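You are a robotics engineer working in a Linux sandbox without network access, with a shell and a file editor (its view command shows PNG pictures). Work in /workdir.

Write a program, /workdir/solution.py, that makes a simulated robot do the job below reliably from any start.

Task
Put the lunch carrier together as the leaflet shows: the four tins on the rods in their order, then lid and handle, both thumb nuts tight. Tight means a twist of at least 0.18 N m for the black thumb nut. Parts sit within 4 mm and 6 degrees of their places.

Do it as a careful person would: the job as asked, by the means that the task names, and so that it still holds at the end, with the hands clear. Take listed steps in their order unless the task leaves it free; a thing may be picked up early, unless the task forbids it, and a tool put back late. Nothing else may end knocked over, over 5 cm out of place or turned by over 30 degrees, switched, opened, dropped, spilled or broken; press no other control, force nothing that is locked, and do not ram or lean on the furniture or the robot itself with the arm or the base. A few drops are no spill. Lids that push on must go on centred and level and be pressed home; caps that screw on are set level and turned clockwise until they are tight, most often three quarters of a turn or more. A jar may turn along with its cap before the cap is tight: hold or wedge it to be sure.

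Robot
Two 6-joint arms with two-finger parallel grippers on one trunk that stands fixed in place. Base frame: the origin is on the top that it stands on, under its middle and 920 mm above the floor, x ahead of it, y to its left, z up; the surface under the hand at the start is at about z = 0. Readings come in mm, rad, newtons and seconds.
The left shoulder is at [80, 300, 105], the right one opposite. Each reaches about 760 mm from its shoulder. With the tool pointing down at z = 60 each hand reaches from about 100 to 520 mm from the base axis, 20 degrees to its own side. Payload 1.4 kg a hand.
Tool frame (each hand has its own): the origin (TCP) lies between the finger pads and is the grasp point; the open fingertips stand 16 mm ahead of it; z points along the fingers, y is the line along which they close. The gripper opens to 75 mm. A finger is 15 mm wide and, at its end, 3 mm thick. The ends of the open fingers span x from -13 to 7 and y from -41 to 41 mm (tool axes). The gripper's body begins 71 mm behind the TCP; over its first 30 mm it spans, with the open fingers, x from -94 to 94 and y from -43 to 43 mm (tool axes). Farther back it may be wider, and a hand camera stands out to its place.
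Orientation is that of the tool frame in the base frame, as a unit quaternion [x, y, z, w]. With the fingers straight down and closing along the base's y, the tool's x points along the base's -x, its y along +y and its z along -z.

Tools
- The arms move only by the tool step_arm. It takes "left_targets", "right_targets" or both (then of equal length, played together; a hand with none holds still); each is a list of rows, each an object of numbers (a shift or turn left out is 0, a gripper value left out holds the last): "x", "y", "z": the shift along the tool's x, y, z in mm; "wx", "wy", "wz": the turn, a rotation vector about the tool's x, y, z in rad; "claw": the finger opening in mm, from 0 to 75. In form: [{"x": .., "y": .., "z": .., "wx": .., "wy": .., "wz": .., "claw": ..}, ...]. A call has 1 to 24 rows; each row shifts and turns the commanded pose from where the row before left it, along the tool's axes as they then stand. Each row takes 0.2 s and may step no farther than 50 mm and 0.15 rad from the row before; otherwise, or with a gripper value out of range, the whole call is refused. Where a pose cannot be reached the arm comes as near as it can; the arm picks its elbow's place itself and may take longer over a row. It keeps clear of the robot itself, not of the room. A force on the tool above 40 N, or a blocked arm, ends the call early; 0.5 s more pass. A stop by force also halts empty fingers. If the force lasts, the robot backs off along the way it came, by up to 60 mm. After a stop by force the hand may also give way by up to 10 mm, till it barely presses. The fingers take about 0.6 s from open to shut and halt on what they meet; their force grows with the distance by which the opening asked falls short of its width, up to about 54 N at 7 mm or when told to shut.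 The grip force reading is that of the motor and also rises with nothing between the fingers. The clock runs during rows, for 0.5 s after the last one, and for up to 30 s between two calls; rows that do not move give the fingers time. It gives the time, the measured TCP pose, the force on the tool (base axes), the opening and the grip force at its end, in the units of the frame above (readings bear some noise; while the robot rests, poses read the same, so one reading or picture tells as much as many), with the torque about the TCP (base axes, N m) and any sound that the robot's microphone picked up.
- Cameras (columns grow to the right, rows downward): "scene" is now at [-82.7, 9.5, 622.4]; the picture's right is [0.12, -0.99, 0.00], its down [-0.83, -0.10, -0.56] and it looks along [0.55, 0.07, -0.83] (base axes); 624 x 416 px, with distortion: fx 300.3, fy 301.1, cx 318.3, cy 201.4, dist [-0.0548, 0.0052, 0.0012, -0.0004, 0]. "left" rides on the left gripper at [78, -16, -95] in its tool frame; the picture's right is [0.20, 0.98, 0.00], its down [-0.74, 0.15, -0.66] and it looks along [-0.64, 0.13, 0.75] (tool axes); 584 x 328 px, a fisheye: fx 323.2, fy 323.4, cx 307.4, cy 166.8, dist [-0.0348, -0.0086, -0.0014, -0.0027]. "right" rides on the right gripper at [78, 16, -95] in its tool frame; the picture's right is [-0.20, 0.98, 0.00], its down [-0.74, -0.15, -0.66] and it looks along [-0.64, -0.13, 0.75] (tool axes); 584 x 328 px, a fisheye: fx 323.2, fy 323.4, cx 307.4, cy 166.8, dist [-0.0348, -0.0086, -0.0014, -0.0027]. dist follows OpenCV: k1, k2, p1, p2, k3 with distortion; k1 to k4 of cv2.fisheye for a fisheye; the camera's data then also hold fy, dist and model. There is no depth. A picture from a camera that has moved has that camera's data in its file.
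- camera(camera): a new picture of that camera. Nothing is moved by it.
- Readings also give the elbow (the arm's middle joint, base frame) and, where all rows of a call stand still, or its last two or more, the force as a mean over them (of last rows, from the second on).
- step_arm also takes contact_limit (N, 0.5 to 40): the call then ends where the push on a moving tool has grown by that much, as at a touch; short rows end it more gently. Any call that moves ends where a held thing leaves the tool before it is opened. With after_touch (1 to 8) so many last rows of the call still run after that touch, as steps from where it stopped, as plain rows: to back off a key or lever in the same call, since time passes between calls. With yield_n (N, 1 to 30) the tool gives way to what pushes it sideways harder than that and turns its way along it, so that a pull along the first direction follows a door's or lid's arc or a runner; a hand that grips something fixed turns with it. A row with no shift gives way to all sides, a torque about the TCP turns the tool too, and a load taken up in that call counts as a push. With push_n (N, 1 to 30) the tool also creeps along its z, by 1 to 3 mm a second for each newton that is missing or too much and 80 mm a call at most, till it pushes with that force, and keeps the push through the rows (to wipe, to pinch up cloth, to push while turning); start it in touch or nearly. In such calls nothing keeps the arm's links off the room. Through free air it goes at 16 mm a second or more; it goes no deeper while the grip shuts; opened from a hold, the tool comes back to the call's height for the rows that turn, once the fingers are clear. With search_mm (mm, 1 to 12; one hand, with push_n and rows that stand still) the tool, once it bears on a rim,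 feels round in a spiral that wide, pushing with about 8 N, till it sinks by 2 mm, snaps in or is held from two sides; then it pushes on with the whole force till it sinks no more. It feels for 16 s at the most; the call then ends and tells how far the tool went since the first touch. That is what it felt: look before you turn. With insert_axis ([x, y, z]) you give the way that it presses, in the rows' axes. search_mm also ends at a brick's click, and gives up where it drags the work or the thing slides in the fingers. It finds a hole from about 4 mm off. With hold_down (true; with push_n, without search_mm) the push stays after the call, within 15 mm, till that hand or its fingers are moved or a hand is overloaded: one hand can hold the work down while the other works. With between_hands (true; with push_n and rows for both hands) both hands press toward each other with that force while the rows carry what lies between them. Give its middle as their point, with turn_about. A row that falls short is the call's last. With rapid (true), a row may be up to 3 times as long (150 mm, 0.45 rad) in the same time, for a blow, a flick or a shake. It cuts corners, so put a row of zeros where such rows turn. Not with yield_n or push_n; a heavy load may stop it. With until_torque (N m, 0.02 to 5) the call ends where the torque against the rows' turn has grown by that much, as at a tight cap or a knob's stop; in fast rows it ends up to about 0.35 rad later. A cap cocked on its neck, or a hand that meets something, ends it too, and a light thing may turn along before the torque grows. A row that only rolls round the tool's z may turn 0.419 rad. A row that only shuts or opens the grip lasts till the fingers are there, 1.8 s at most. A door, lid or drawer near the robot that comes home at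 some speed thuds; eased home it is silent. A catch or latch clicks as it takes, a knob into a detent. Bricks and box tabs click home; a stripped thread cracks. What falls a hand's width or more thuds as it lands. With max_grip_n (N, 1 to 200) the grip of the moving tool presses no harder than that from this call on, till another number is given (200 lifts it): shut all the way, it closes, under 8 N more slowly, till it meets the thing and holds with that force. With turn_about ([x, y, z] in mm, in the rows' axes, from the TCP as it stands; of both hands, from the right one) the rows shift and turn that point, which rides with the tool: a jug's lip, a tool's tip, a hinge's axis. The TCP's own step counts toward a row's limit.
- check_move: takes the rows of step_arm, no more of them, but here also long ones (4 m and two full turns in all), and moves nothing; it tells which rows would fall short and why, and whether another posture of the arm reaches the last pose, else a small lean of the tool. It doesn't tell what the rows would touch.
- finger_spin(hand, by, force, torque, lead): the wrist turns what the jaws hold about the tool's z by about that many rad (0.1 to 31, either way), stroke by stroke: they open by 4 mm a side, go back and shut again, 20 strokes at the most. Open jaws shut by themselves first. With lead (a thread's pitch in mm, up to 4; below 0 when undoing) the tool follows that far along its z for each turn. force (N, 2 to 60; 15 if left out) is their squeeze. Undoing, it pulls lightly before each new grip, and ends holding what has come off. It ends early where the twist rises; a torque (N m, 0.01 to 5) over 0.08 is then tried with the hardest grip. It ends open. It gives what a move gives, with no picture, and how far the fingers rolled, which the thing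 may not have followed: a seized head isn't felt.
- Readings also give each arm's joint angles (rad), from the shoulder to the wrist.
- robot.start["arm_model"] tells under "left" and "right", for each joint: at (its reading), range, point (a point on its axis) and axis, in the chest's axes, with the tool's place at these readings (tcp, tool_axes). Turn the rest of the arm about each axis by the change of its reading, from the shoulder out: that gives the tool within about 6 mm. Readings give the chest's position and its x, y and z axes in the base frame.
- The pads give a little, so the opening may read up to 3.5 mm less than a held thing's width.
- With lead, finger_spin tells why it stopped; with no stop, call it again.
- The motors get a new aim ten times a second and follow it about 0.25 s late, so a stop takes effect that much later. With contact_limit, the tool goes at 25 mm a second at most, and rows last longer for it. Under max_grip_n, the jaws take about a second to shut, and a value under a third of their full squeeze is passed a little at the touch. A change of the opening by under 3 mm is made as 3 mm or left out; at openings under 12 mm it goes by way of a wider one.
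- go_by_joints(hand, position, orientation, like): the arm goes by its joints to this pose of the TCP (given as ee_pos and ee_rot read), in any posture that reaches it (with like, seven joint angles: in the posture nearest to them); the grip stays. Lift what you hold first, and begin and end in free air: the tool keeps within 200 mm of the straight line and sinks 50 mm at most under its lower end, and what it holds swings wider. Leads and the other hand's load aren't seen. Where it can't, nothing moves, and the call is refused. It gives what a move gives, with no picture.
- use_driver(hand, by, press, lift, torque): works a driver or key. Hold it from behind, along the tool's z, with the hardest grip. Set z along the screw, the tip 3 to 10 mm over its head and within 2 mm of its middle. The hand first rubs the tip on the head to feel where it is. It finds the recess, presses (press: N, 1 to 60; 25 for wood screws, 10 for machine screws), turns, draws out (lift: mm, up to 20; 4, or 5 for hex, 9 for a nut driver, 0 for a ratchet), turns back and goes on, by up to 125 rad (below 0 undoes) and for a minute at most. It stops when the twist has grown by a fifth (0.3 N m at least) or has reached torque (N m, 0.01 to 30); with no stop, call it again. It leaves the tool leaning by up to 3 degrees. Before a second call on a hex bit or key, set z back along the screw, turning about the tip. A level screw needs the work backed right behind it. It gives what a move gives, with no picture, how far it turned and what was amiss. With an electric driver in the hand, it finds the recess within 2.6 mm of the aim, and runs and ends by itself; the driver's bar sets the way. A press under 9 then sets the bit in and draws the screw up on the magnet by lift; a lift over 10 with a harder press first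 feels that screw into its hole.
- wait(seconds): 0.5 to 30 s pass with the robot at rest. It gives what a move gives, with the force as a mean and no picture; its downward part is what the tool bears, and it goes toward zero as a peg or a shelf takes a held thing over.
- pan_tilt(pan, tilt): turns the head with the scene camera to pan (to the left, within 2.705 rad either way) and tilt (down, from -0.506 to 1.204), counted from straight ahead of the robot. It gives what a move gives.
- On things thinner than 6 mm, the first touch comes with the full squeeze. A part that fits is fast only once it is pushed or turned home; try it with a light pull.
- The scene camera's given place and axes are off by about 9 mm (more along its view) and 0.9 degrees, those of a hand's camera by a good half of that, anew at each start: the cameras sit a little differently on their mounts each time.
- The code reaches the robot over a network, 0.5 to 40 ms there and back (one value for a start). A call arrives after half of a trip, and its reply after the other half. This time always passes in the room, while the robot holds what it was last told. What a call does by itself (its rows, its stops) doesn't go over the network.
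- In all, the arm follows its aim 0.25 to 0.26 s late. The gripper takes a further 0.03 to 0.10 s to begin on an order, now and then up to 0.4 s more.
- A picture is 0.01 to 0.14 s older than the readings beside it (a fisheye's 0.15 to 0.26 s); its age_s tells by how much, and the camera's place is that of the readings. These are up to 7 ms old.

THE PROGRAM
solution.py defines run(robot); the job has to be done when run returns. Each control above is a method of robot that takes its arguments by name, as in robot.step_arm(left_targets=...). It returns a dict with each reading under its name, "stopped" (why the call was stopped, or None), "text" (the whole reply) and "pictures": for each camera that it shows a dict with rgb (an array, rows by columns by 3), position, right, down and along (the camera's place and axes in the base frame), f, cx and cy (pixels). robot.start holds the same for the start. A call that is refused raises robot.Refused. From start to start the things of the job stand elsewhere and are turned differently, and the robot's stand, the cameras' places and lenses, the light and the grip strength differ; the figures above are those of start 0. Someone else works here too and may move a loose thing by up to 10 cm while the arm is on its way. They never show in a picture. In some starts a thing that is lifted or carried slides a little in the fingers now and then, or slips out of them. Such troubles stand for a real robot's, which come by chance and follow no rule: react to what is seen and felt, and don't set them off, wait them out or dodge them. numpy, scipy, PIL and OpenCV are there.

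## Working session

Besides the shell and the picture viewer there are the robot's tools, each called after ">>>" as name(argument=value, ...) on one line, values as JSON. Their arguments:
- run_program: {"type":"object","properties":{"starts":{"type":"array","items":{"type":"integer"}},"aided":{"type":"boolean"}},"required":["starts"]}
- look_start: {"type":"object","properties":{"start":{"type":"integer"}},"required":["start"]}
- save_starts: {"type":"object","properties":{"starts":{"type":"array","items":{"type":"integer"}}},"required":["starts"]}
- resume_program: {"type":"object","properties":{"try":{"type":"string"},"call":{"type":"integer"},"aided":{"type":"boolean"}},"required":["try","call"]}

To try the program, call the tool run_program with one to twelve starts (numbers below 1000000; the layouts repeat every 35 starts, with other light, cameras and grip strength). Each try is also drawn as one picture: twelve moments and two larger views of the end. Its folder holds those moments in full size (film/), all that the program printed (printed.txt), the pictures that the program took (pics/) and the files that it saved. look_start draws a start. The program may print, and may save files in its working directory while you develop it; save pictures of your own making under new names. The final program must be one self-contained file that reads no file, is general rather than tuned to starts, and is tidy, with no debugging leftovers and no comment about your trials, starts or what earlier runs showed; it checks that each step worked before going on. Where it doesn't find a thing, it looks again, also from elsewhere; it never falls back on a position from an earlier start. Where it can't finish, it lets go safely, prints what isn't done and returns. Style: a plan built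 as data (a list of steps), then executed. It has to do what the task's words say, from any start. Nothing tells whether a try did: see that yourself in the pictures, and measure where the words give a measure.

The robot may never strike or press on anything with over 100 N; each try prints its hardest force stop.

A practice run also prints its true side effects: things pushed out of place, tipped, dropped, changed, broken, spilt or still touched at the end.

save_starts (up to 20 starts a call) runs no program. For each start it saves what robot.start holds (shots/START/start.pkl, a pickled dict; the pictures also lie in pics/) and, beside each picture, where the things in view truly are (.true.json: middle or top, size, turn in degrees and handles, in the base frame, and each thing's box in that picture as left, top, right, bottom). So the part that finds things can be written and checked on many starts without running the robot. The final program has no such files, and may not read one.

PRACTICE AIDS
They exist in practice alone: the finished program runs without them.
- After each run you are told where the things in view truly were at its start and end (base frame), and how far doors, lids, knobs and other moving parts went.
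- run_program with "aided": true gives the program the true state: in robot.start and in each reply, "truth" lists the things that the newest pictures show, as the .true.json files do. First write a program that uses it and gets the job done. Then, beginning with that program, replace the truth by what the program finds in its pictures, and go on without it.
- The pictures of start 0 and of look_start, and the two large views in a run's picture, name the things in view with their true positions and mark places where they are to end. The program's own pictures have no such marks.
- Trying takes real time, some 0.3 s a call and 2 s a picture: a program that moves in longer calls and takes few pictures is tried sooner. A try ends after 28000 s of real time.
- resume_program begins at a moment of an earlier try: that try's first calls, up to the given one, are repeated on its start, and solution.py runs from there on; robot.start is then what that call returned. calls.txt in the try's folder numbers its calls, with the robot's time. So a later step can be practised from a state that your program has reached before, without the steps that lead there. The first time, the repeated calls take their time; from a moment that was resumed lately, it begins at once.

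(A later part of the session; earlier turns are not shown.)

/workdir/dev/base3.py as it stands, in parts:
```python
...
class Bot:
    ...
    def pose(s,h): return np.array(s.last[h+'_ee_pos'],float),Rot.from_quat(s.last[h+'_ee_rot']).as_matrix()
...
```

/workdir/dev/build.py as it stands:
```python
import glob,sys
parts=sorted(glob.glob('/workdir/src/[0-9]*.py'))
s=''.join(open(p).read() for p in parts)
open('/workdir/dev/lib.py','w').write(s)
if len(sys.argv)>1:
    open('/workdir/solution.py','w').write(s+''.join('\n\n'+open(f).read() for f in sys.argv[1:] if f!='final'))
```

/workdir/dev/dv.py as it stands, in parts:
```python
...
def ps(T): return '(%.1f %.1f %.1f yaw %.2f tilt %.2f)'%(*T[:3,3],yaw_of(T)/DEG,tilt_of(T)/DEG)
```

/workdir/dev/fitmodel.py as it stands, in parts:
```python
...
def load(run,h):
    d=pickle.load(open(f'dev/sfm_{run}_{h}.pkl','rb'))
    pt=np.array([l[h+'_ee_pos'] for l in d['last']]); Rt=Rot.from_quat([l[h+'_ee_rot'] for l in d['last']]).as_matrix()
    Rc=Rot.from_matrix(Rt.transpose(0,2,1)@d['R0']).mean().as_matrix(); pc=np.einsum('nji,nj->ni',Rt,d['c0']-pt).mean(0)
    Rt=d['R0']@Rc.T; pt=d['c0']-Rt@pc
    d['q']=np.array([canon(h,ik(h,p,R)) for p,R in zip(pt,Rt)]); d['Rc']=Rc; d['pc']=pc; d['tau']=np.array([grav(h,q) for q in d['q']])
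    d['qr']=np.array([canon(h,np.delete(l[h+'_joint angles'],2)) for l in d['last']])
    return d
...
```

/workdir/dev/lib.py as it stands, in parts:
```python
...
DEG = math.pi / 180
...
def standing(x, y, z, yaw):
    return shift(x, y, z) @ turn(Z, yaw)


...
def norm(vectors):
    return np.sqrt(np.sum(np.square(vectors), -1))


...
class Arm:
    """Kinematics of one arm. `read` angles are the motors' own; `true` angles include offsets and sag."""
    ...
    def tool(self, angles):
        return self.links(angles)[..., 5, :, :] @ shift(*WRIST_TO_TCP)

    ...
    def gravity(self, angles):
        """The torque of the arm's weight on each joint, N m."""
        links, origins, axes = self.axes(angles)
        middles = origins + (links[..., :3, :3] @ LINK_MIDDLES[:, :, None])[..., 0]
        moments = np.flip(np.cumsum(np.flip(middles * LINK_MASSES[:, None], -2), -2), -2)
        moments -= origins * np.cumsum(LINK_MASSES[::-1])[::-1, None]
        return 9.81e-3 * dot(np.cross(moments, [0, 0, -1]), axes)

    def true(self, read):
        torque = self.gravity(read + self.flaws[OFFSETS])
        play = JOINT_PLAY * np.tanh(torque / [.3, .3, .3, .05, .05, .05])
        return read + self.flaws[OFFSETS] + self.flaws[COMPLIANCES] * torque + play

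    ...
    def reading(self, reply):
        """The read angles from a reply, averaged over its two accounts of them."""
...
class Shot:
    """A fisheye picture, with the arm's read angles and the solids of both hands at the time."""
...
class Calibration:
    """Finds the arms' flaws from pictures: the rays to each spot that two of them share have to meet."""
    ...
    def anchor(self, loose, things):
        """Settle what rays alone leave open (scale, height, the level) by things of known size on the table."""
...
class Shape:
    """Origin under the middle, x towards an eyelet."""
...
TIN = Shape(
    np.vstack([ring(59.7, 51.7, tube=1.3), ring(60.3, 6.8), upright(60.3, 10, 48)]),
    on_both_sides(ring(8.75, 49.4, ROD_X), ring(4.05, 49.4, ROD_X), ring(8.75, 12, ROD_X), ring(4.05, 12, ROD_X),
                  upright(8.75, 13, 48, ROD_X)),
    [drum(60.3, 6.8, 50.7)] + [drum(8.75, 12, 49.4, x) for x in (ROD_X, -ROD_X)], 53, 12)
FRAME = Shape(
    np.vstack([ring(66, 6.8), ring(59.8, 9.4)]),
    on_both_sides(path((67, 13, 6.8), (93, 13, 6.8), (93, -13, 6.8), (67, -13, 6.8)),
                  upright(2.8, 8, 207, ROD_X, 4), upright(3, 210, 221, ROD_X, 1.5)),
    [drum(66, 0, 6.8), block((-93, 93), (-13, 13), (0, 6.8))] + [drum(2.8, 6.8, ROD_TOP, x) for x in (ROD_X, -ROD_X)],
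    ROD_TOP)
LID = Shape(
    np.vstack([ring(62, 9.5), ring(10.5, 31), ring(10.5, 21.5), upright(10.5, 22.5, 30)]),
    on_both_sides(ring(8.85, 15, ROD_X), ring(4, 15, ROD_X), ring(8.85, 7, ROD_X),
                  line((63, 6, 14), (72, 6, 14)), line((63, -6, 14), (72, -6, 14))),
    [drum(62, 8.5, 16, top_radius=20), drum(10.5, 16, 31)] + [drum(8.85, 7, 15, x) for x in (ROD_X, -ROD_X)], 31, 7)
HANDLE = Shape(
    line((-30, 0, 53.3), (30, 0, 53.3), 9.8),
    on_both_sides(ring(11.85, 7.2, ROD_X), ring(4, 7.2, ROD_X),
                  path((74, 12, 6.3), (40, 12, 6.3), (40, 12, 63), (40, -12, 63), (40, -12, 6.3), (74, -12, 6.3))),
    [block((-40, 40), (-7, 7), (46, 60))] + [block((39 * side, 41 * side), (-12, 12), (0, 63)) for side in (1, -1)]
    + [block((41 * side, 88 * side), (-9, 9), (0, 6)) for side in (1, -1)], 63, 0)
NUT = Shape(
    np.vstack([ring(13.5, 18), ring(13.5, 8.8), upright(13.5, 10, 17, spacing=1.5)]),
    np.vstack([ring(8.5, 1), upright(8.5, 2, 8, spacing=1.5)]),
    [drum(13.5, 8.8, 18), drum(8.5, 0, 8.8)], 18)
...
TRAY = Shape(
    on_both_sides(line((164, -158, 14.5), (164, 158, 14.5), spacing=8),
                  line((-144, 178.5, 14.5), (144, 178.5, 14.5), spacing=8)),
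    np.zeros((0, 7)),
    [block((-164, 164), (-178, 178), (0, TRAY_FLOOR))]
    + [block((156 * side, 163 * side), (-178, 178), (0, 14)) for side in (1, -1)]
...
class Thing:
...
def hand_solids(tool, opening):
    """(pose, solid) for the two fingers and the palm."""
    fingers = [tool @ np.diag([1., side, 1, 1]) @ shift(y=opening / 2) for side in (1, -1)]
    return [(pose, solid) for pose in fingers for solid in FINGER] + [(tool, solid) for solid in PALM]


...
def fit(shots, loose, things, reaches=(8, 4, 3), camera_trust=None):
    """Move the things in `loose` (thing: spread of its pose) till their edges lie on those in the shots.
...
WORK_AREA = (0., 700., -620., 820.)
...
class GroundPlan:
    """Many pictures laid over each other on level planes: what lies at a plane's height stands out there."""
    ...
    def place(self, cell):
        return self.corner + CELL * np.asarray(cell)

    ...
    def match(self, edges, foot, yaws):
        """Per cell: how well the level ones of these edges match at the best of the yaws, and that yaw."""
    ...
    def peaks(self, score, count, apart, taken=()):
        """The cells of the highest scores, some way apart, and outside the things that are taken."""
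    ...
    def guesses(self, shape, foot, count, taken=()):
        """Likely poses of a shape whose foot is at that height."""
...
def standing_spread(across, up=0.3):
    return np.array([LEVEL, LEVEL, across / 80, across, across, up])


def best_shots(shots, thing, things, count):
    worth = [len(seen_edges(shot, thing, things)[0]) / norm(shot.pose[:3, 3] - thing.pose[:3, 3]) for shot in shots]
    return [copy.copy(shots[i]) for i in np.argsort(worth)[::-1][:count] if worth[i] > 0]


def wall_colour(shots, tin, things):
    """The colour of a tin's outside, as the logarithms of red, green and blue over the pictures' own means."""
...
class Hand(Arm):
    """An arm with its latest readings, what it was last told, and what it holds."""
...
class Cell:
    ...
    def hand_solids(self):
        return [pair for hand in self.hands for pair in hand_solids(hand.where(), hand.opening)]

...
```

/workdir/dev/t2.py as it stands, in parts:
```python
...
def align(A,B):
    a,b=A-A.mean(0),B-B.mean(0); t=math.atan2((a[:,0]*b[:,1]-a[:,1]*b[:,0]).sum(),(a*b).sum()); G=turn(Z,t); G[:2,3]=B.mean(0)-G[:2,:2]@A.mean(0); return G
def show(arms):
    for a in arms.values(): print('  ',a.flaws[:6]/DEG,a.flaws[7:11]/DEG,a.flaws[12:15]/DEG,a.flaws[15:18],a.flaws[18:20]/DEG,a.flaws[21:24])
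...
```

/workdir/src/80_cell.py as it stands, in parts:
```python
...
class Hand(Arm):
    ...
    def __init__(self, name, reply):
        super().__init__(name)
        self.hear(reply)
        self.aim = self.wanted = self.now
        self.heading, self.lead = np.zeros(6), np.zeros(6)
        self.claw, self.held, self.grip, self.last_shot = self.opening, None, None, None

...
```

>>> run_program(starts=[0,3,5,7,22,29], aided=true)

```text
start 0: the program ran to its end; ended at 135 s after 68 calls; force stops 0; side effects: none; picture: runs/009_start0/film.png
truly, at the start (base frame, mm): lunch carrier frame middle [407.0, 195.0, 111.0], turned 31.0 degrees; blue bean tin middle [428.0, 570.0, 30.0], turned -90.0 degrees; white rice tin middle [268.0, -178.0, 30.0], turned -95.0 degrees; red stew tin middle [212.0, 576.0, 30.0], turned -94.0 degrees; green salad tin middle [316.0, 443.0, 30.0], turned -92.0 degrees; lunch carrier lid middle [448.0, -184.0, 20.0], turned -89.0 degrees; carrying handle middle [438.0, -18.0, 36.0], turned -2.0 degrees; black thumb nut middle [298.0, -1.0, 13.0], turned 88.0 degrees; black thumb nut middle [247.0, -57.0, 13.0], turned 88.0 degrees; carrier parts tray middle [370.0, -121.0, 7.0], turned -92.0 degrees; food tin tray middle [318.0, 508.0, 7.0], turned -92.0 degrees; leaflet middle [735.0, -133.0, 133.0], turned -80.0 degrees
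truly, at the end (base frame, mm): lunch carrier frame middle [407.0, 195.0, 111.0], turned 31.0 degrees; blue bean tin middle [428.0, 570.0, 30.0], turned -90.0 degrees; white rice tin middle [268.0, -178.0, 30.0], turned -95.0 degrees; red stew tin middle [212.0, 576.0, 30.0], turned -94.0 degrees; green salad tin middle [316.0, 443.0, 30.0], turned -92.0 degrees; lunch carrier lid middle [448.0, -184.0, 20.0], turned -89.0 degrees; carrying handle middle [438.0, -18.0, 36.0], turned -2.0 degrees; black thumb nut middle [298.0, -1.0, 13.0], turned 88.0 degrees; black thumb nut middle [247.0, -57.0, 13.0], turned 88.0 degrees; food tin tray middle [318.0, 508.0, 7.0], turned -92.0 degrees; red tape gun middle [294.0, -751.0, 29.0], turned 10.0 degrees
truly, parts that move: brown carton left top flap turns from 90 (shut) to 0 (open) degrees: 0 at the start, 0 to 0 on the way, 0 at the end; brown carton left wall turns from 90 (shut) to 0 (open) degrees: 2 at the start, 2 to 2 on the way, 2 at the end
un', 'centre': [294.0, -751.0, 29.0], 'size': [307.0, 125.0, 58.0], 'yaw': 10.0, 'tilt': 0, 'foot_top_z': [0.0, 58.0], 'handles': [[205.0, -784.0, 29.0]]}], 'pictures': {}}
{'stopped': None, 'text': 'left hand would fall short: row 1 (row 1: joint 4 at its end (1 is at the shoulder); short by 335.0 mm and 0.0 rad; no clear posture reaches the last pose from here)', 'left hand would fall short': 'row 1 (row 1: joint 4 at its end (1 is at the shoulder); short by 335.0 mm and 0.0 rad; no clear posture reaches the last pose from here)', 'truth': [{'name': 'lunch carrier frame', 'centre': [407.0, 195.0, 111.0], 'size': [186.0, 132.0, 222.0], 'yaw': 31.0, 'tilt': 0, 'foot_top_z': [0.0, 222.0]}, {'name': 'blue bean tin', 'centre': [428.0, 570.0, 30.0], 'size': [178.0, 122.0, 52.0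], 'yaw': -90.0, 'tilt': 0, 'foot_top_z': [4.0, 56.0]}, {'name': 'white rice tin', 'centre': [268.0, -178.0, 30.0], 'size': [178.0, 122.0, 52.0], 'yaw': -95.0, 'tilt': 0, 'foot_top_z': [4.0, 56.0]}, {'name': 'red stew tin', 'centre': [212.0, 576.0, 30.0], 'size': [178.0, 122.0, 52.0], 'yaw': -94.0, 'tilt': 0, 'foot_top_z': [4.0, 56.0]}, {'name': 'green salad tin', 'centre': [316.0, 443.0, 30.0], 'size': [178.0, 122.0, 52.0], 'yaw': -92.0, 'tilt': 0, 'foot_top_z': [4.0, 56.0]}, {'name': 'lunch carrier lid', 'centre': [448.0, -184.0, 20.0], 'size': [178.0, 124.0, 31.0], 'yaw': -89.0, 'tilt': 0, 'foot_top_z': [4.0, 35.0]}, {'name': 'carrying handle', 'centre': [438.0, -18.0, 36.0], 'size': [184.0, 24.0, 63.0], 'yaw': -2.0, 'tilt': 0, 'foot_top_z': [4.0, 67.0]}, {'name': 'black thumb nut', 'centre': [298.0, -1.0, 13.0], 'size': [27.0, 27.0, 18.0], 'yaw': 88.0, 'tilt': 0, 'foot_top_z': [4.0, 22.0]}, {'name': 'black thumb nut', 'centre': [247.0, -57.0, 13.0], 'size': [27.0, 27.0, 18.0], 'yaw': 88.0, 'tilt': 0, 'foot_top_z': [4.0, 22.0]}, {'name': 'food tin tray', 'centre': [318.0, 508.0, 7.0], 'size': [330.0, 360.0, 14.0], 'yaw': -92.0, 'tilt': 0, 'foot_top_z': [0.0, 14.0]}, {'name': 'red tape gun', 'centre': [294.0, -751.0, 29.0], 'size': [307.0, 125.0, 58.0], 'yaw': 10.0, 'tilt': 0, 'foot_top_z': [0.0, 58.0], 'handles': [[205.0, -784.0, 29.0]]}], 'pictures': {}}
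left hand would fall short: row 1 (row 1: the arm is stretched; short by 276.0 mm and 0.0 rad; no clear posture reaches the last pose from here)
aim [209.98 480.86 305.89] now [212.16 482.55 307.32]
0.8000000000000114 [] [ 0.05 -0.01  0.03  0.17  0.11  0.3 ]
Can't pickle <class '<run_path>.Hand'>: import of module '<run_path>' failed

start 3: the program ran to its end; ended at 135 s after 68 calls; force stops 0; side effects: none; picture: runs/009_start3/film.png
truly, at the start (base frame, mm): lunch carrier frame middle [400.0, 87.0, 111.0], turned -151.0 degrees; blue bean tin middle [486.0, 464.0, 30.0], turned -100.0 degrees; white rice tin middle [312.0, -276.0, 30.0], turned -93.0 degrees; red stew tin middle [274.0, 504.0, 30.0], turned -103.0 degrees; green salad tin middle [355.0, 356.0, 30.0], turned -101.0 degrees; lunch carrier lid middle [492.0, -277.0, 20.0], turned -87.0 degrees; carrying handle middle [478.0, -112.0, 36.0], turned 0.0 degrees; black thumb nut middle [338.0, -98.0, 13.0], turned 90.0 degrees; black thumb nut middle [288.0, -156.0, 13.0], turned 90.0 degrees; carrier parts tray middle [412.0, -217.0, 7.0], turned -90.0 degrees; food tin tray middle [367.0, 420.0, 7.0], turned -101.0 degrees; leaflet middle [736.0, -169.0, 133.0], turned -85.0 degrees
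truly, at the end (base frame, mm): lunch carrier frame middle [400.0, 87.0, 111.0], turned -151.0 degrees; blue bean tin middle [486.0, 464.0, 30.0], turned -100.0 degrees; white rice tin middle [312.0, -276.0, 30.0], turned -93.0 degrees; red stew tin middle [274.0, 504.0, 30.0], turned -103.0 degrees; green salad tin middle [355.0, 356.0, 30.0], turned -101.0 degrees; lunch carrier lid middle [492.0, -277.0, 20.0], turned -87.0 degrees; carrying handle middle [478.0, -112.0, 36.0], turned 0.0 degrees; black thumb nut middle [338.0, -98.0, 13.0], turned 90.0 degrees; black thumb nut middle [288.0, -156.0, 13.0], turned 90.0 degrees; food tin tray middle [367.0, 420.0, 7.0], turned -101.0 degrees
0.0, 'tilt': 0, 'foot_top_z': [4.0, 22.0]}, {'name': 'black thumb nut', 'centre': [288.0, -156.0, 13.0], 'size': [27.0, 27.0, 18.0], 'yaw': 90.0, 'tilt': 0, 'foot_top_z': [4.0, 22.0]}, {'name': 'food tin tray', 'centre': [367.0, 420.0, 7.0], 'size': [330.0, 360.0, 14.0], 'yaw': -101.0, 'tilt': 0, 'foot_top_z': [0.0, 14.0]}], 'pictures': {}}
{'stopped': None, 'text': 'left hand would fall short: row 1 (row 1: joint 4 at its end (1 is at the shoulder); short by 335.0 mm and 0.0 rad; no clear posture reaches the last pose from here)', 'left hand would fall short': 'row 1 (row 1: joint 4 at its end (1 is at the shoulder); short by 335.0 mm and 0.0 rad; no clear posture reaches the last pose from here)', 'truth': [{'name': 'lunch carrier frame', 'centre': [400.0, 87.0, 111.0], 'size': [186.0, 132.0, 222.0], 'yaw': -151.0, 'tilt': 0, 'foot_top_z': [0.0, 222.0]}, {'name': 'blue bean tin', 'centre': [486.0, 464.0, 30.0], 'size': [178.0, 122.0, 52.0], 'yaw': -100.0, 'tilt': 0, 'foot_top_z': [4.0, 56.0]}, {'name': 'white rice tin', 'centre': [312.0, -276.0, 30.0], 'size': [178.0, 122.0,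 52.0], 'yaw': -93.0, 'tilt': 0, 'foot_top_z': [4.0, 56.0]}, {'name': 'red stew tin', 'centre': [274.0, 504.0, 30.0], 'size': [178.0, 122.0, 52.0], 'yaw': -103.0, 'tilt': 0, 'foot_top_z': [4.0, 56.0]}, {'name': 'green salad tin', 'centre': [355.0, 356.0, 30.0], 'size': [178.0, 122.0, 52.0], 'yaw': -101.0, 'tilt': 0, 'foot_top_z': [4.0, 56.0]}, {'name': 'lunch carrier lid', 'centre': [492.0, -277.0, 20.0], 'size': [178.0, 124.0, 31.0], 'yaw': -87.0, 'tilt': 0, 'foot_top_z': [4.0, 35.0]}, {'name': 'carrying handle', 'centre': [478.0, -112.0, 36.0], 'size': [184.0, 24.0, 63.0], 'yaw': 0.0, 'tilt': 0, 'foot_top_z': [4.0, 67.0]}, {'name': 'black thumb nut', 'centre': [338.0, -98.0, 13.0], 'size': [27.0, 27.0, 18.0], 'yaw': 90.0, 'tilt': 0, 'foot_top_z': [4.0, 22.0]}, {'name': 'black thumb nut', 'centre': [288.0, -156.0, 13.0], 'size': [27.0, 27.0, 18.0], 'yaw': 90.0, 'tilt': 0, 'foot_top_z': [4.0, 22.0]}, {'name': 'food tin tray', 'centre': [367.0, 420.0, 7.0], 'size': [330.0, 360.0, 14.0], 'yaw': -101.0, 'tilt': 0, 'foot_top_z': [0.0, 14.0]}], 'pictures': {}}
left hand would fall short: row 1 (row 1: the arm is stretched; short by 276.0 mm and 0.0 rad; no clear posture reaches the last pose from here)
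aim [209.98 480.86 305.89] now [212.7  481.84 307.45]
0.799999999999983 [] [-0.18  0.05  0.01  0.18  0.15  0.16]
Can't pickle <class '<run_path>.Hand'>: import of module '<run_path>' failed

start 5: the program ran to its end; ended at 135 s after 68 calls; force stops 0; side effects: none; picture: runs/009_start5/film.png
truly, at the start (base frame, mm): lunch carrier frame middle [355.0, 94.0, 111.0], turned -6.0 degrees; blue bean tin middle [500.0, 483.0, 30.0], turned -84.0 degrees; white rice tin middle [271.0, -277.0, 30.0], turned -102.0 degrees; red stew tin middle [284.0, 464.0, 30.0], turned -87.0 degrees; green salad tin middle [403.0, 344.0, 30.0], turned -85.0 degrees; lunch carrier lid middle [448.0, -306.0, 20.0], turned -96.0 degrees; carrying handle middle [460.0, -141.0, 36.0], turned -9.0 degrees; black thumb nut middle [324.0, -105.0, 13.0], turned 81.0 degrees; black thumb nut middle [265.0, -154.0, 13.0], turned 81.0 degrees; carrier parts tray middle [379.0, -234.0, 7.0], turned -99.0 degrees; food tin tray middle [398.0, 409.0, 7.0], turned -85.0 degrees; leaflet middle [780.0, -171.0, 133.0], turned -92.0 degrees
truly, at the end (base frame, mm): lunch carrier frame middle [355.0, 94.0, 111.0], turned -6.0 degrees; blue bean tin middle [500.0, 483.0, 30.0], turned -84.0 degrees; white rice tin middle [271.0, -277.0, 30.0], turned -102.0 degrees; red stew tin middle [284.0, 464.0, 30.0], turned -87.0 degrees; green salad tin middle [403.0, 344.0, 30.0], turned -85.0 degrees; lunch carrier lid middle [448.0, -306.0, 20.0], turned -96.0 degrees; carrying handle middle [460.0, -141.0, 36.0], turned -9.0 degrees; black thumb nut middle [324.0, -105.0, 13.0], turned 81.0 degrees; black thumb nut middle [265.0, -154.0, 13.0], turned 81.0 degrees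; food tin tray middle [398.0, 409.0, 7.0], turned -85.0 degrees; carrier parts tray middle [379.0, -234.0, 7.0], turned -99.0 degrees
lt': 0, 'foot_top_z': [0.0, 14.0]}, {'name': 'carrier parts tray', 'centre': [379.0, -234.0, 7.0], 'size': [330.0, 360.0, 14.0], 'yaw': -99.0, 'tilt': 0, 'foot_top_z': [0.0, 14.0]}], 'pictures': {}}
{'stopped': None, 'text': 'left hand would fall short: row 1 (row 1: joint 4 at its end (1 is at the shoulder); short by 334.0 mm and 0.0 rad; no clear posture reaches the last pose from here)', 'left hand would fall short': 'row 1 (row 1: joint 4 at its end (1 is at the shoulder); short by 334.0 mm and 0.0 rad; no clear posture reaches the last pose from here)', 'truth': [{'name': 'lunch carrier frame', 'centre': [355.0, 94.0, 111.0], 'size': [186.0, 132.0, 222.0], 'yaw': -6.0, 'tilt': 0, 'foot_top_z': [0.0, 222.0]}, {'name': 'blue bean tin', 'centre': [500.0, 483.0, 30.0], 'size': [178.0, 122.0, 52.0], 'yaw': -84.0, 'tilt': 0, 'foot_top_z': [4.0, 56.0]}, {'name': 'white rice tin', 'centre': [271.0, -277.0, 30.0], 'size': [178.0, 122.0, 52.0], 'yaw': -102.0, 'tilt': 0, 'foot_top_z': [4.0, 56.0]}, {'name': 'red stew tin', 'centre': [284.0, 464.0, 30.0], 'size': [178.0, 122.0, 52.0], 'yaw': -87.0, 'tilt': 0, 'foot_top_z': [4.0, 56.0]}, {'name': 'green salad tin', 'centre': [403.0, 344.0, 30.0], 'size': [178.0, 122.0, 52.0], 'yaw': -85.0, 'tilt': 0, 'foot_top_z': [4.0, 56.0]}, {'name': 'lunch carrier lid', 'centre': [448.0, -306.0, 20.0], 'size': [178.0, 124.0, 31.0], 'yaw': -96.0, 'tilt': 0, 'foot_top_z': [4.0, 35.0]}, {'name': 'carrying handle', 'centre': [460.0, -141.0, 36.0], 'size': [184.0, 24.0, 63.0], 'yaw': -9.0, 'tilt': 0, 'foot_top_z': [4.0, 67.0]}, {'name': 'black thumb nut', 'centre': [324.0, -105.0, 13.0], 'size': [27.0, 27.0, 18.0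], 'yaw': 81.0, 'tilt': 0, 'foot_top_z': [4.0, 22.0]}, {'name': 'black thumb nut', 'centre': [265.0, -154.0, 13.0], 'size': [27.0, 27.0, 18.0], 'yaw': 81.0, 'tilt': 0, 'foot_top_z': [4.0, 22.0]}, {'name': 'food tin tray', 'centre': [398.0, 409.0, 7.0], 'size': [330.0, 360.0, 14.0], 'yaw': -85.0, 'tilt': 0, 'foot_top_z': [0.0, 14.0]}, {'name': 'carrier parts tray', 'centre': [379.0, -234.0, 7.0], 'size': [330.0, 360.0, 14.0], 'yaw': -99.0, 'tilt': 0, 'foot_top_z': [0.0, 14.0]}], 'pictures': {}}
left hand would fall short: row 1 (row 1: the arm is stretched; short by 276.0 mm and 0.0 rad; no clear posture reaches the last pose from here)
aim [209.98 480.86 305.89] now [209.81 479.47 304.41]
0.8000000000000114 [] [-0.22 -0.09  0.08  0.51  0.18  0.33]
Can't pickle <class '<run_path>.Hand'>: import of module '<run_path>' failed

start 7: the program ran to its end; ended at 0 s after 1 calls; force stops 0; side effects: none; picture: runs/009_start7/film.png
truly, at the start (base frame, mm): lunch carrier frame middle [406.0, 222.0, 111.0], turned 40.0 degrees; blue bean tin middle [443.0, 594.0, 30.0], turned -87.0 degrees; white rice tin middle [249.0, -159.0, 30.0], turned -101.0 degrees; red stew tin middle [227.0, 587.0, 30.0], turned -90.0 degrees; green salad tin middle [339.0, 460.0, 30.0], turned -88.0 degrees; lunch carrier lid middle [427.0, -183.0, 20.0], turned -95.0 degrees; carrying handle middle [434.0, -17.0, 36.0], turned -8.0 degrees; black thumb nut middle [297.0, 14.0, 13.0], turned 82.0 degrees; black thumb nut middle [240.0, -36.0, 13.0], turned 82.0 degrees; carrier parts tray middle [356.0, -113.0, 7.0], turned -98.0 degrees; food tin tray middle [337.0, 525.0, 7.0], turned -88.0 degrees; leaflet middle [702.0, -7.0, 133.0], turned -83.0 degrees
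truly, at the end (base frame, mm): lunch carrier frame middle [406.0, 222.0, 111.0], turned 40.0 degrees; blue bean tin middle [443.0, 594.0, 30.0], turned -87.0 degrees; white rice tin middle [249.0, -159.0, 30.0], turned -101.0 degrees; red stew tin middle [227.0, 587.0, 30.0], turned -90.0 degrees; green salad tin middle [339.0, 460.0, 30.0], turned -88.0 degrees; lunch carrier lid middle [427.0, -183.0, 20.0], turned -95.0 degrees; carrying handle middle [434.0, -17.0, 36.0], turned -8.0 degrees; black thumb nut middle [297.0, 14.0, 13.0], turned 82.0 degrees; black thumb nut middle [240.0, -36.0, 13.0], turned 82.0 degrees; carrier parts tray middle [356.0, -113.0, 7.0], turned -98.0 degrees; food tin tray middle [337.0, 525.0, 7.0], turned -88.0 degrees; leaflet middle [702.0, -7.0, 133.0], turned -83.0 degrees
<run_path> /workdir/runs/009_start7 True
Traceback (most recent call last):
  File "solution.py", line 1018, in run
    rise(cell); shots=survey_shots(cell)
    ~~~~^^^^^^
  File "solution.py", line 981, in rise
    stopped = cell.drive(hand, hand.solve(tools), LADEN)
  File "solution.py", line 918, in drive
    reply = self.call(hand, rows[at:at + 24], **options)
  File "solution.py", line 906, in call
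    reply = self.robot.step_arm(**{hand.name + "_targets": rows}, **options)
  File "solution.py", line 1005, in f
    r=getattr(s.r,name)(**kw); s.n+=1
Refused: 75.1 is not a number from 0 to 75
Can't pickle <class '<run_path>.Hand'>: import of module '<run_path>' failed

start 22: the program ran to its end; ended at 136 s after 68 calls; force stops 0; side effects: none; picture: runs/009_start22/film.png
truly, at the start (base frame, mm): lunch carrier frame middle [375.0, 124.0, 111.0], turned -1.0 degrees; blue bean tin middle [470.0, 500.0, 30.0], turned -81.0 degrees; white rice tin middle [221.0, -197.0, 30.0], turned -92.0 degrees; red stew tin middle [256.0, 471.0, 30.0], turned -84.0 degrees; green salad tin middle [381.0, 357.0, 30.0], turned -82.0 degrees; lunch carrier lid middle [401.0, -194.0, 20.0], turned -86.0 degrees; carrying handle middle [384.0, -30.0, 36.0], turned 1.0 degrees; black thumb nut middle [244.0, -18.0, 13.0], turned 91.0 degrees; black thumb nut middle [195.0, -77.0, 13.0], turned 91.0 degrees; food tin tray middle [372.0, 421.0, 7.0], turned -82.0 degrees; carrier parts tray middle [320.0, -135.0, 7.0], turned -89.0 degrees; leaflet middle [663.0, -263.0, 133.0], turned -104.0 degrees
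truly, at the end (base frame, mm): lunch carrier frame middle [375.0, 124.0, 111.0], turned -1.0 degrees; blue bean tin middle [470.0, 500.0, 30.0], turned -81.0 degrees; white rice tin middle [221.0, -197.0, 30.0], turned -92.0 degrees; red stew tin middle [256.0, 471.0, 30.0], turned -84.0 degrees; green salad tin middle [381.0, 357.0, 30.0], turned -82.0 degrees; lunch carrier lid middle [401.0, -194.0, 20.0], turned -86.0 degrees; carrying handle middle [384.0, -30.0, 36.0], turned 1.0 degrees; black thumb nut middle [244.0, -18.0, 13.0], turned 91.0 degrees; black thumb nut middle [195.0, -77.0, 13.0], turned 91.0 degrees; food tin tray middle [372.0, 421.0, 7.0], turned -82.0 degrees
'yaw': 91.0, 'tilt': 0, 'foot_top_z': [4.0, 22.0]}, {'name': 'black thumb nut', 'centre': [195.0, -77.0, 13.0], 'size': [27.0, 27.0, 18.0], 'yaw': 91.0, 'tilt': 0, 'foot_top_z': [4.0, 22.0]}, {'name': 'food tin tray', 'centre': [372.0, 421.0, 7.0], 'size': [330.0, 360.0, 14.0], 'yaw': -82.0, 'tilt': 0, 'foot_top_z': [0.0, 14.0]}], 'pictures': {}}
{'stopped': None, 'text': 'left hand would fall short: row 1 (row 1: joint 4 at its end (1 is at the shoulder); short by 335.0 mm and 0.0 rad; no clear posture reaches the last pose from here)', 'left hand would fall short': 'row 1 (row 1: joint 4 at its end (1 is at the shoulder); short by 335.0 mm and 0.0 rad; no clear posture reaches the last pose from here)', 'truth': [{'name': 'lunch carrier frame', 'centre': [375.0, 124.0, 111.0], 'size': [186.0, 132.0, 222.0], 'yaw': -1.0, 'tilt': 0, 'foot_top_z': [0.0, 222.0]}, {'name': 'blue bean tin', 'centre': [470.0, 500.0, 30.0], 'size': [178.0, 122.0, 52.0], 'yaw': -81.0, 'tilt': 0, 'foot_top_z': [4.0, 56.0]}, {'name': 'white rice tin', 'centre': [221.0, -197.0, 30.0], 'size': [178.0, 122.0, 52.0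], 'yaw': -92.0, 'tilt': 0, 'foot_top_z': [4.0, 56.0]}, {'name': 'red stew tin', 'centre': [256.0, 471.0, 30.0], 'size': [178.0, 122.0, 52.0], 'yaw': -84.0, 'tilt': 0, 'foot_top_z': [4.0, 56.0]}, {'name': 'green salad tin', 'centre': [381.0, 357.0, 30.0], 'size': [178.0, 122.0, 52.0], 'yaw': -82.0, 'tilt': 0, 'foot_top_z': [4.0, 56.0]}, {'name': 'lunch carrier lid', 'centre': [401.0, -194.0, 20.0], 'size': [178.0, 124.0, 31.0], 'yaw': -86.0, 'tilt': 0, 'foot_top_z': [4.0, 35.0]}, {'name': 'carrying handle', 'centre': [384.0, -30.0, 36.0], 'size': [184.0, 24.0, 63.0], 'yaw': 1.0, 'tilt': 0, 'foot_top_z': [4.0, 67.0]}, {'name': 'black thumb nut', 'centre': [244.0, -18.0, 13.0], 'size': [27.0, 27.0, 18.0], 'yaw': 91.0, 'tilt': 0, 'foot_top_z': [4.0, 22.0]}, {'name': 'black thumb nut', 'centre': [195.0, -77.0, 13.0], 'size': [27.0, 27.0, 18.0], 'yaw': 91.0, 'tilt': 0, 'foot_top_z': [4.0, 22.0]}, {'name': 'food tin tray', 'centre': [372.0, 421.0, 7.0], 'size': [330.0, 360.0, 14.0], 'yaw': -82.0, 'tilt': 0, 'foot_top_z': [0.0, 14.0]}], 'pictures': {}}
left hand would fall short: row 1 (row 1: the arm is stretched; short by 276.0 mm and 0.0 rad; no clear posture reaches the last pose from here)
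aim [209.98 480.86 305.89] now [212.96 481.69 306.11]
0.8000000000000114 [] [ 0.34 -0.01  0.12  0.18  0.03 -0.02]
Can't pickle <class '<run_path>.Hand'>: import of module '<run_path>' failed

start 29: the program ran to its end; ended at 134 s after 68 calls; force stops 0; side effects: none; picture: runs/009_start29/film.png
truly, at the start (base frame, mm): lunch carrier frame middle [352.0, 190.0, 111.0], turned -80.0 degrees; blue bean tin middle [493.0, 545.0, 30.0], turned -94.0 degrees; white rice tin middle [292.0, -205.0, 30.0], turned -82.0 degrees; red stew tin middle [278.0, 564.0, 30.0], turned -97.0 degrees; green salad tin middle [374.0, 425.0, 30.0], turned -95.0 degrees; lunch carrier lid middle [469.0, -171.0, 20.0], turned -76.0 degrees; carrying handle middle [423.0, -12.0, 36.0], turned 11.0 degrees; black thumb nut middle [283.0, -25.0, 13.0], turned 101.0 degrees; black thumb nut middle [245.0, -91.0, 13.0], turned 101.0 degrees; carrier parts tray middle [379.0, -127.0, 7.0], turned -79.0 degrees; food tin tray middle [380.0, 489.0, 7.0], turned -95.0 degrees; leaflet middle [751.0, -125.0, 133.0], turned -93.0 degrees
truly, at the end (base frame, mm): lunch carrier frame middle [352.0, 190.0, 111.0], turned -80.0 degrees; blue bean tin middle [493.0, 545.0, 30.0], turned -94.0 degrees; white rice tin middle [292.0, -205.0, 30.0], turned -82.0 degrees; red stew tin middle [278.0, 564.0, 30.0], turned -97.0 degrees; green salad tin middle [374.0, 425.0, 30.0], turned -95.0 degrees; lunch carrier lid middle [469.0, -171.0, 20.0], turned -76.0 degrees; carrying handle middle [423.0, -12.0, 36.0], turned 11.0 degrees; black thumb nut middle [283.0, -25.0, 13.0], turned 101.0 degrees; black thumb nut middle [245.0, -91.0, 13.0], turned 101.0 degrees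; food tin tray middle [380.0, 489.0, 7.0], turned -95.0 degrees; red tape gun middle [294.0, -751.0, 29.0], turned 10.0 degrees
truly, parts that move: brown carton left top flap turns from 90 (shut) to 0 (open) degrees: 0 at the start, 0 to 0 on the way, 0 at the end
 'centre': [294.0, -751.0, 29.0], 'size': [307.0, 125.0, 58.0], 'yaw': 10.0, 'tilt': 0, 'foot_top_z': [0.0, 58.0], 'handles': [[205.0, -784.0, 29.0]]}], 'pictures': {}}
{'stopped': None, 'text': 'left hand would fall short: row 1 (row 1: joint 4 at its end (1 is at the shoulder); short by 334.0 mm and 0.0 rad; no clear posture reaches the last pose from here)', 'left hand would fall short': 'row 1 (row 1: joint 4 at its end (1 is at the shoulder); short by 334.0 mm and 0.0 rad; no clear posture reaches the last pose from here)', 'truth': [{'name': 'lunch carrier frame', 'centre': [352.0, 190.0, 111.0], 'size': [186.0, 132.0, 222.0], 'yaw': -80.0, 'tilt': 0, 'foot_top_z': [0.0, 222.0]}, {'name': 'blue bean tin', 'centre': [493.0, 545.0, 30.0], 'size': [178.0, 122.0, 52.0], 'yaw': -94.0, 'tilt': 0, 'foot_top_z': [4.0, 56.0]}, {'name': 'white rice tin', 'centre': [292.0, -205.0, 30.0], 'size': [178.0, 122.0, 52.0], 'yaw': -82.0, 'tilt': 0, 'foot_top_z': [4.0, 56.0]}, {'name': 'red stew tin', 'centre': [278.0, 564.0, 30.0], 'size': [178.0, 122.0, 52.0], 'yaw': -97.0, 'tilt': 0, 'foot_top_z': [4.0, 56.0]}, {'name': 'green salad tin', 'centre': [374.0, 425.0, 30.0], 'size': [178.0, 122.0, 52.0], 'yaw': -95.0, 'tilt': 0, 'foot_top_z': [4.0, 56.0]}, {'name': 'lunch carrier lid', 'centre': [469.0, -171.0, 20.0], 'size': [178.0, 124.0, 31.0], 'yaw': -76.0, 'tilt': 0, 'foot_top_z': [4.0, 35.0]}, {'name': 'carrying handle', 'centre': [423.0, -12.0, 36.0], 'size': [184.0, 24.0, 63.0], 'yaw': 11.0, 'tilt': 0, 'foot_top_z':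 [4.0, 67.0]}, {'name': 'black thumb nut', 'centre': [283.0, -25.0, 13.0], 'size': [27.0, 27.0, 18.0], 'yaw': 101.0, 'tilt': 0, 'foot_top_z': [4.0, 22.0]}, {'name': 'black thumb nut', 'centre': [245.0, -91.0, 13.0], 'size': [27.0, 27.0, 18.0], 'yaw': 101.0, 'tilt': 0, 'foot_top_z': [4.0, 22.0]}, {'name': 'food tin tray', 'centre': [380.0, 489.0, 7.0], 'size': [330.0, 360.0, 14.0], 'yaw': -95.0, 'tilt': 0, 'foot_top_z': [0.0, 14.0]}, {'name': 'red tape gun', 'centre': [294.0, -751.0, 29.0], 'size': [307.0, 125.0, 58.0], 'yaw': 10.0, 'tilt': 0, 'foot_top_z': [0.0, 58.0], 'handles': [[205.0, -784.0, 29.0]]}], 'pictures': {}}
left hand would fall short: row 1 (row 1: the arm is stretched; short by 275.0 mm and 0.0 rad; no clear posture reaches the last pose from here)
aim [209.98 480.86 305.89] now [212.75 482.61 306.2 ]
0.8000000000000114 [] [-0.12 -0.02  0.16  0.04  0.1   0.29]
Can't pickle <class '<run_path>.Hand'>: import of module '<run_path>' failed
```

```bash
cd /workdir && sed -i 's/self.claw, self.held, self.grip, self.last_shot = self.opening, None, None, None/self.claw, self.held, self.grip, self.last_shot = min(self.opening, 75.), None, None, None/' src/80_cell.py && cat > dev/t9.py <<'EOF'
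from dv import *
for k in (0,3,5,22,29):
    log,S,T=pickle.load(open(f'runs/009_start{k}/log.pkl','rb'))
    for name in ('left','right'):
        a=Arm(name); E=[];H=[];G=[]
        for i,(n,m,kw,r,st) in enumerate(log[:-1]):
            if m=='step_arm' and log[i+1][1]=='camera' and name+'_targets' in kw:
                aim,w,h,_,_=st[name]; E.append((aim-a.reading(r))/DEG); H.append(h); G.append(a.gravity(w))
        E,H,G=map(np.array,(E,H,G)); o=[]
        for j in range(6):
            A=np.c_[H[:,j],np.ones(len(H))]; c=np.linalg.lstsq(A,E[:,j],rcond=None)[0]; o.append('%.2f %+.2f ±%.2f'%(*c,(E[:,j]-A@c).std()))
        print(k,name[0],' | '.join(o))
EOF
python3 dev/t9.py
```

```text
0 l 0.03 -0.09 ±0.07 | 0.22 -0.09 ±0.15 | 0.26 +0.06 ±0.17 | 0.55 -0.08 ±0.26 | 0.50 +0.01 ±0.14 | 0.58 -0.09 ±0.12
0 r 0.03 +0.02 ±0.09 | 0.11 -0.07 ±0.19 | -0.12 +0.20 ±0.31 | 0.54 -0.11 ±0.25 | 0.53 +0.03 ±0.13 | 0.54 +0.07 ±0.13
3 l -0.04 -0.07 ±0.16 | 0.21 -0.10 ±0.16 | 0.10 +0.05 ±0.32 | 0.47 -0.12 ±0.29 | 0.54 -0.06 ±0.21 | 0.58 -0.09 ±0.20
3 r -0.01 +0.08 ±0.15 | 0.15 +0.09 ±0.15 | 0.05 -0.12 ±0.29 | 0.61 +0.03 ±0.22 | 0.54 +0.00 ±0.18 | 0.35 +0.07 ±0.19
5 l -0.06 -0.06 ±0.24 | 0.06 -0.11 ±0.21 | 0.06 +0.12 ±0.36 | 0.44 -0.06 ±0.24 | 0.55 -0.07 ±0.21 | 0.31 -0.09 ±0.21
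5 r 0.01 +0.04 ±0.25 | 0.05 +0.06 ±0.19 | -0.16 +0.12 ±0.33 | 0.45 -0.10 ±0.27 | 0.55 +0.01 ±0.23 | 0.52 +0.06 ±0.29
22 l 0.04 +0.07 ±0.14 | 0.21 +0.02 ±0.16 | 0.15 -0.05 ±0.24 | 0.64 -0.03 ±0.34 | 0.58 -0.13 ±0.24 | 0.51 -0.04 ±0.24
22 r 0.13 +0.07 ±0.17 | 0.02 +0.10 ±0.27 | 0.16 -0.16 ±0.42 | 0.26 +0.03 ±0.37 | 0.44 -0.03 ±0.25 | 0.45 +0.09 ±0.22
29 l 0.10 -0.09 ±0.12 | 0.26 -0.18 ±0.19 | 0.05 +0.24 ±0.27 | 0.54 -0.04 ±0.28 | 0.54 +0.03 ±0.17 | 0.53 -0.15 ±0.27
29 r 0.02 +0.07 ±0.18 | 0.09 +0.03 ±0.16 | 0.12 -0.12 ±0.27 | 0.45 -0.03 ±0.27 | 0.51 +0.07 ±0.23 | 0.33 -0.03 ±0.26
```

```bash
cd /workdir && cat >> dev/dv.py <<'EOF'
def load9(run):
    log,S,T=pickle.load(open(f'runs/{run}/log.pkl','rb'))
    hands={n:Hand(n,log[0][3]) for n in ('left','right')}; shots=[]; cams=[i for i,l in enumerate(log) if l[1]=='camera']
    for i,(n,read,rgb,f,m,b) in zip(cams,S):
        s=Shot(hands[n],read,[],dict(rgb=rgb,f=f[0],fy=f[1],cx=m[0],cy=m[1],dist=b[:4][::-1])); s.reply=log[i-1][3]; shots.append(s)
    return list(hands.values()),shots,log
def rehand(hands,shots):
    for s in shots: s.hands=[p for h in hands for p in hand_solids(h.tool(h.true(h.reading(s.reply))),s.reply[h.name+'_opening'])]
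def truths(log):
    T={}
    for l in log:
        for t in l[3].get('truth') or []:
            if t['name'].split()[-1] in ('tin','frame','lid','handle','nut','tray'): T[t['name'],(round(t['centre'][0]),) if 'nut' in t['name'] else 0]=t
    return list(T.values())
EOF
cat > dev/t7.py <<'EOF'
from dv import *
from t2 import align,show
for k in (0,3,5,22,29):
    hands,shots,log=load9(f'009_start{k}'); t0=time.time(); C=Calibration(hands,shots); rehand(hands,shots); T=truths(log); print(k,C.meeting,len(C.pairs[0]),'%.1fs'%(time.time()-t0))
    P=GroundPlan(shots,WORK_AREA); feet=np.arange(-12,21,4.)
    S=np.array([P.match(TIN.body[TIN.body[:,2]>50],f,[0])[0] for f in feet]); cells=P.peaks(S.max(0),6,100)
    print('  rims',[(float(feet[S[:,c[0],c[1]].argmax()]),'%.2f'%S.max(0)[c]) for c in cells])
    tins=[Thing('tin',Shape(TIN.body,TIN.ends[:0],TIN.solids[:1],53),standing(*P.place(c),4,0)) for c in cells[:4]]
    C.anchor({t:standing_spread(8) for t in tins},tins); rehand(hands,shots)
    print('  ',[wall_colour(shots,t,tins).round(2).tolist() for t in tins])
    P=GroundPlan(shots,WORK_AREA); things=[]
    for name,shape,foot,n in (('tin',TIN,4,4),('frame',FRAME,0,1),('lid',LID,4,1),('handle',HANDLE,4,1),('nut',NUT,4,2),('tray',TRAY,0,2)):
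        G=P.guesses(shape,foot,n+3,things if shape is not TRAY else ()); new=[]
        for g in G:
            t=Thing(name,shape,g); B=best_shots(shots,t,things+[t],8)
            if B: fit(B,{t:standing_spread(3)},things+[t],(6,3))
            new.append(t)
        print('   ',name,' '.join('%.2f/%.2f%s'%(*t.support,'*' if any(name in u['name'].split()[-1] and norm(t.pose[:2,3]-u['centre'][:2])<22 for u in T) else '') for t in new))
        things+=sorted(new,key=lambda t:-sum(t.support))[:n]
    C.anchor({t:standing_spread(2) for t in things},things)
    A=np.array([t.pose[:2,3] for t in things]); Q=np.array([u['centre'][:2] for u in T]); Q=Q[norm(A[:,None]-Q).argmin(1)]; G=align(A,Q); print('   gauge',ps(G),(A@G[:2,:2].T+G[:2,3]-Q).T.round(1).tolist(),'%.1fs'%(time.time()-t0)); show(dict(enumerate(hands)))
EOF
python3 dev/build.py; python3 dev/t7.py
```

```text
0 4801 10464 3.7s
  rims [(0.0, '0.61'), (0.0, '0.56'), (-4.0, '0.50'), (0.0, '0.48'), (-4.0, '0.14'), (-12.0, '0.13')]
   [[0.17, 0.18, 0.17], [-0.46, -0.16, -0.46], [-0.54, -0.35, 0.07], [0.07, -0.73, -0.94]]
    tin 0.81/0.53* 0.75/0.53* 0.69/0.41* 0.72/0.48* 0.24/0.21 0.19/0.33 0.19/0.10
    frame 0.73/0.79* 0.42/0.10 0.19/0.07 0.18/0.11
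    lid 0.86/0.68* 0.11/0.29 0.13/0.34 0.17/0.19
    handle 0.85/0.72* 0.40/0.26 0.34/0.26 0.47/0.26
    nut 0.27/0.19 0.81/0.77* 0.78/0.50* 0.22/0.21 0.21/0.17
    tray 0.89/0.00* 0.89/0.00* 0.57/0.00* 0.61/0.00 0.60/0.00
   gauge (1.8 0.0 0.0 yaw 0.21 tilt 0.00) [[-0.2, -0.2, -0.5, 0.1, 0.7, 0.2, -0.0, 0.6, -0.3, -0.3, 0.0], [-0.6, 0.3, 0.8, 0.2, 0.6, -0.8, -0.6, 0.0, -0.2, -0.1, 0.4]] 25.9s
   [-0.12  0.12 -0.42  1.26  0.04  0.55] [0.05 0.06 0.33 0.56] [ 0.05 -0.01 -0.07] [-0.27  2.63 -1.13] [ 0.05 -0.81] [ 4.67 -1.07  1.21]
   [ 0.34  0.56 -0.61 -0.66 -1.86  1.5 ] [0.05 0.06 0.24 0.54] [ 0.6  -0.29 -0.03] [-5.08  1.64 -2.8 ] [ 0.29 -0.93] [-5.92 -0.45  1.95]
3 3512 8156 3.0s
  rims [(0.0, '0.59'), (-4.0, '0.55'), (-4.0, '0.54'), (-8.0, '0.49'), (-12.0, '0.14'), (-12.0, '0.14')]
   [[0.19, 0.16, 0.16], [-0.5, -0.09, -0.45], [-0.01, -0.72, -0.96], [-0.6, -0.41, -0.07]]
    tin 0.83/0.52* 0.75/0.52* 0.70/0.48* 0.72/0.45* 0.25/0.19 0.22/0.14 0.22/0.39
    frame 0.77/0.76* 0.43/0.14 0.20/0.08 0.23/0.09
    lid 0.81/0.68* 0.12/0.32 0.19/0.21 0.12/0.35
    handle 0.82/0.77* 0.47/0.24 0.37/0.26 0.53/0.23
    nut 0.82/0.78* 0.84/0.68* 0.26/0.19 0.22/0.16 0.21/0.24
    tray 0.89/0.00* 0.91/0.00* 0.59/0.00 0.51/0.00 0.48/0.00
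   gauge (-3.3 0.8 0.0 yaw 0.70 tilt 0.00) [[-0.1, -0.1, -0.7, 0.1, 0.3, 0.4, -0.1, 0.0, -0.6, 0.4, 0.3], [-1.6, 1.0, 1.5, 0.7, 0.0, -1.6, -0.9, -0.7, -0.5, 2.0, 0.1]] 25.1s
   [ 0.26  0.63 -0.49 -1.99 -3.48  4.69] [0.04 0.06 0.27 0.45] [0.01 0.03 0.01] [-5.04  4.01  1.6 ] [ 0.36 -1.05] [-1.44  0.2   3.13]
   [-0.3   0.16 -0.48 -0.41 -1.42  1.29] [0.04 0.06 0.24 0.56] [ 0.06 -0.16 -0.11] [-0.92  4.21  5.81] [ 0.25 -0.76] [-1.87 -1.91  0.98]
5 4205 8829 3.9s
  rims [(4.0, '0.57'), (-4.0, '0.51'), (-4.0, '0.49'), (-4.0, '0.46'), (-12.0, '0.18'), (-12.0, '0.16')]
   [[0.17, 0.18, 0.17], [-0.03, -0.79, -1.02], [-0.67, -0.19, -0.59], [-0.77, -0.59, -0.21]]
    tin 0.80/0.54* 0.68/0.49* 0.67/0.49* 0.65/0.41* 0.27/0.22 0.21/0.15 0.22/0.41*
    frame 0.78/0.80* 0.46/0.15 0.21/0.42 0.20/0.11
    lid 0.88/0.68* 0.13/0.28 0.10/0.32 0.10/0.33*
    handle 0.69/0.75* 0.56/0.19 0.36/0.24 0.40/0.19
    nut 0.81/0.74* 0.80/0.78* 0.19/0.05 0.21/0.20 0.27/0.31
    tray 0.86/0.00* 0.82/0.00* 0.52/0.00 0.47/0.00 0.36/0.00
   gauge (-8.7 2.5 0.0 yaw 0.98 tilt 0.00) [[-0.5, 0.5, 0.2, -0.0, 0.3, 0.4, 0.0, -0.2, -0.1, -0.3, -0.3], [-1.0, 0.7, 0.7, 1.2, -0.3, -1.0, -0.4, -0.6, -1.0, 0.2, 1.6]] 26.4s
   [-0.14 -0.24 -0.66 -4.3  -2.99 -1.78] [0.03 0.05 0.21 0.47] [ 0.15 -0.2   0.03] [-0.09 -1.99  0.85] [ 0.46 -0.29] [-6.2   1.46  3.48]
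   [ 0.01  0.5  -0.51  0.51 -2.37 -2.14] [0.04 0.06 0.29 0.52] [ 0.13  0.01 -0.13] [6.62 3.12 1.61] [ 0.13 -1.29] [ 5.15 -2.78 -0.28]
22 5177 10618 3.3s
  rims [(0.0, '0.60'), (-4.0, '0.52'), (-4.0, '0.52'), (-8.0, '0.48'), (-12.0, '0.18'), (-12.0, '0.16')]
   [[0.21, 0.2, 0.19], [-0.53, -0.18, -0.54], [-0.0, -0.71, -0.94], [-0.62, -0.51, -0.14]]
    tin 0.86/0.55* 0.70/0.51* 0.68/0.53* 0.66/0.48* 0.23/0.22 0.23/0.21 0.18/0.44
    frame 0.82/0.76* 0.48/0.13 0.20/0.04 0.19/0.11
    lid 0.88/0.70* 0.11/0.32 0.08/0.35 0.11/0.34
    handle 0.80/0.71* 0.56/0.24 0.44/0.15 0.49/0.34
    nut 0.20/0.35 0.79/0.51* 0.27/0.16 0.80/0.72* 0.19/0.33
    tray 0.90/0.00* 0.87/0.00* 0.64/0.00 0.57/0.00 0.59/0.00
   gauge (0.2 -2.1 0.0 yaw 0.33 tilt 0.00) [[-0.1, -0.2, -0.2, 0.4, 0.6, 0.2, -0.2, -0.2, -0.5, 0.1, 0.2], [-0.2, 0.3, 0.2, 1.0, -0.2, -1.2, 0.3, -0.3, -0.2, -0.6, 0.9]] 23.8s
   [-0.3   0.37 -0.26 -2.5   0.65  2.27] [0.04 0.06 0.28 0.52] [0.17 0.28 0.17] [-1.02 -3.16 -0.1 ] [ 0.11 -0.78] [-7.48 -1.88  5.09]
   [-0.16  0.1  -0.42  2.06 -0.57 -0.1 ] [0.04 0.06 0.25 0.47] [ 0.15 -0.25 -0.14] [ 1.74  4.27 -3.16] [ 0.12 -0.64] [ 5.97  1.5  -0.01]
29 4213 9433 3.3s
  rims [(0.0, '0.59'), (0.0, '0.49'), (0.0, '0.46'), (-4.0, '0.44'), (-12.0, '0.17'), (-12.0, '0.16')]
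   [[0.09, 0.08, 0.09], [-0.5, -0.18, -0.48], [-0.06, -0.84, -1.05], [-0.58, -0.45, -0.1]]
    tin 0.79/0.51* 0.66/0.46* 0.61/0.41* 0.65/0.49* 0.25/0.17 0.21/0.17 0.20/0.26
    frame 0.77/0.75* 0.41/0.14 0.25/0.08 0.22/0.06
    lid 0.87/0.65* 0.11/0.24 0.13/0.31 0.15/0.35
    handle 0.80/0.69* 0.47/0.24 0.40/0.23 0.31/0.26
    nut 0.79/0.72* 0.28/0.20 0.17/0.13 0.75/0.75* 0.21/0.30
    tray 0.87/0.00* 0.85/0.00* 0.50/0.00 0.53/0.00* 0.54/0.00
   gauge (9.6 -1.7 0.0 yaw 0.30 tilt 0.00) [[0.0, -0.3, -0.1, 0.5, 0.1, 0.0, 0.0, 0.0, 0.4, -0.4, -0.3], [-0.1, 0.1, -0.2, -0.2, 0.2, -0.6, 0.0, -0.2, 0.2, 0.2, 0.7]] 22.8s
   [-0.41  0.06 -0.11 -0.69  0.87  1.36] [0.03 0.06 0.28 0.47] [-0.11 -0.24  0.11] [-2.76 -2.12 -6.47] [ 0.01 -0.81] [-9.29 -1.43  1.63]
   [-0.12  0.1  -0.03  3.95  0.31 -2.98] [0.04 0.07 0.26 0.48] [ 0.17  0.21 -0.15] [-4.69  1.46 -3.3 ] [-0.02 -0.76] [ 6.81  1.06 -1.1 ]
```

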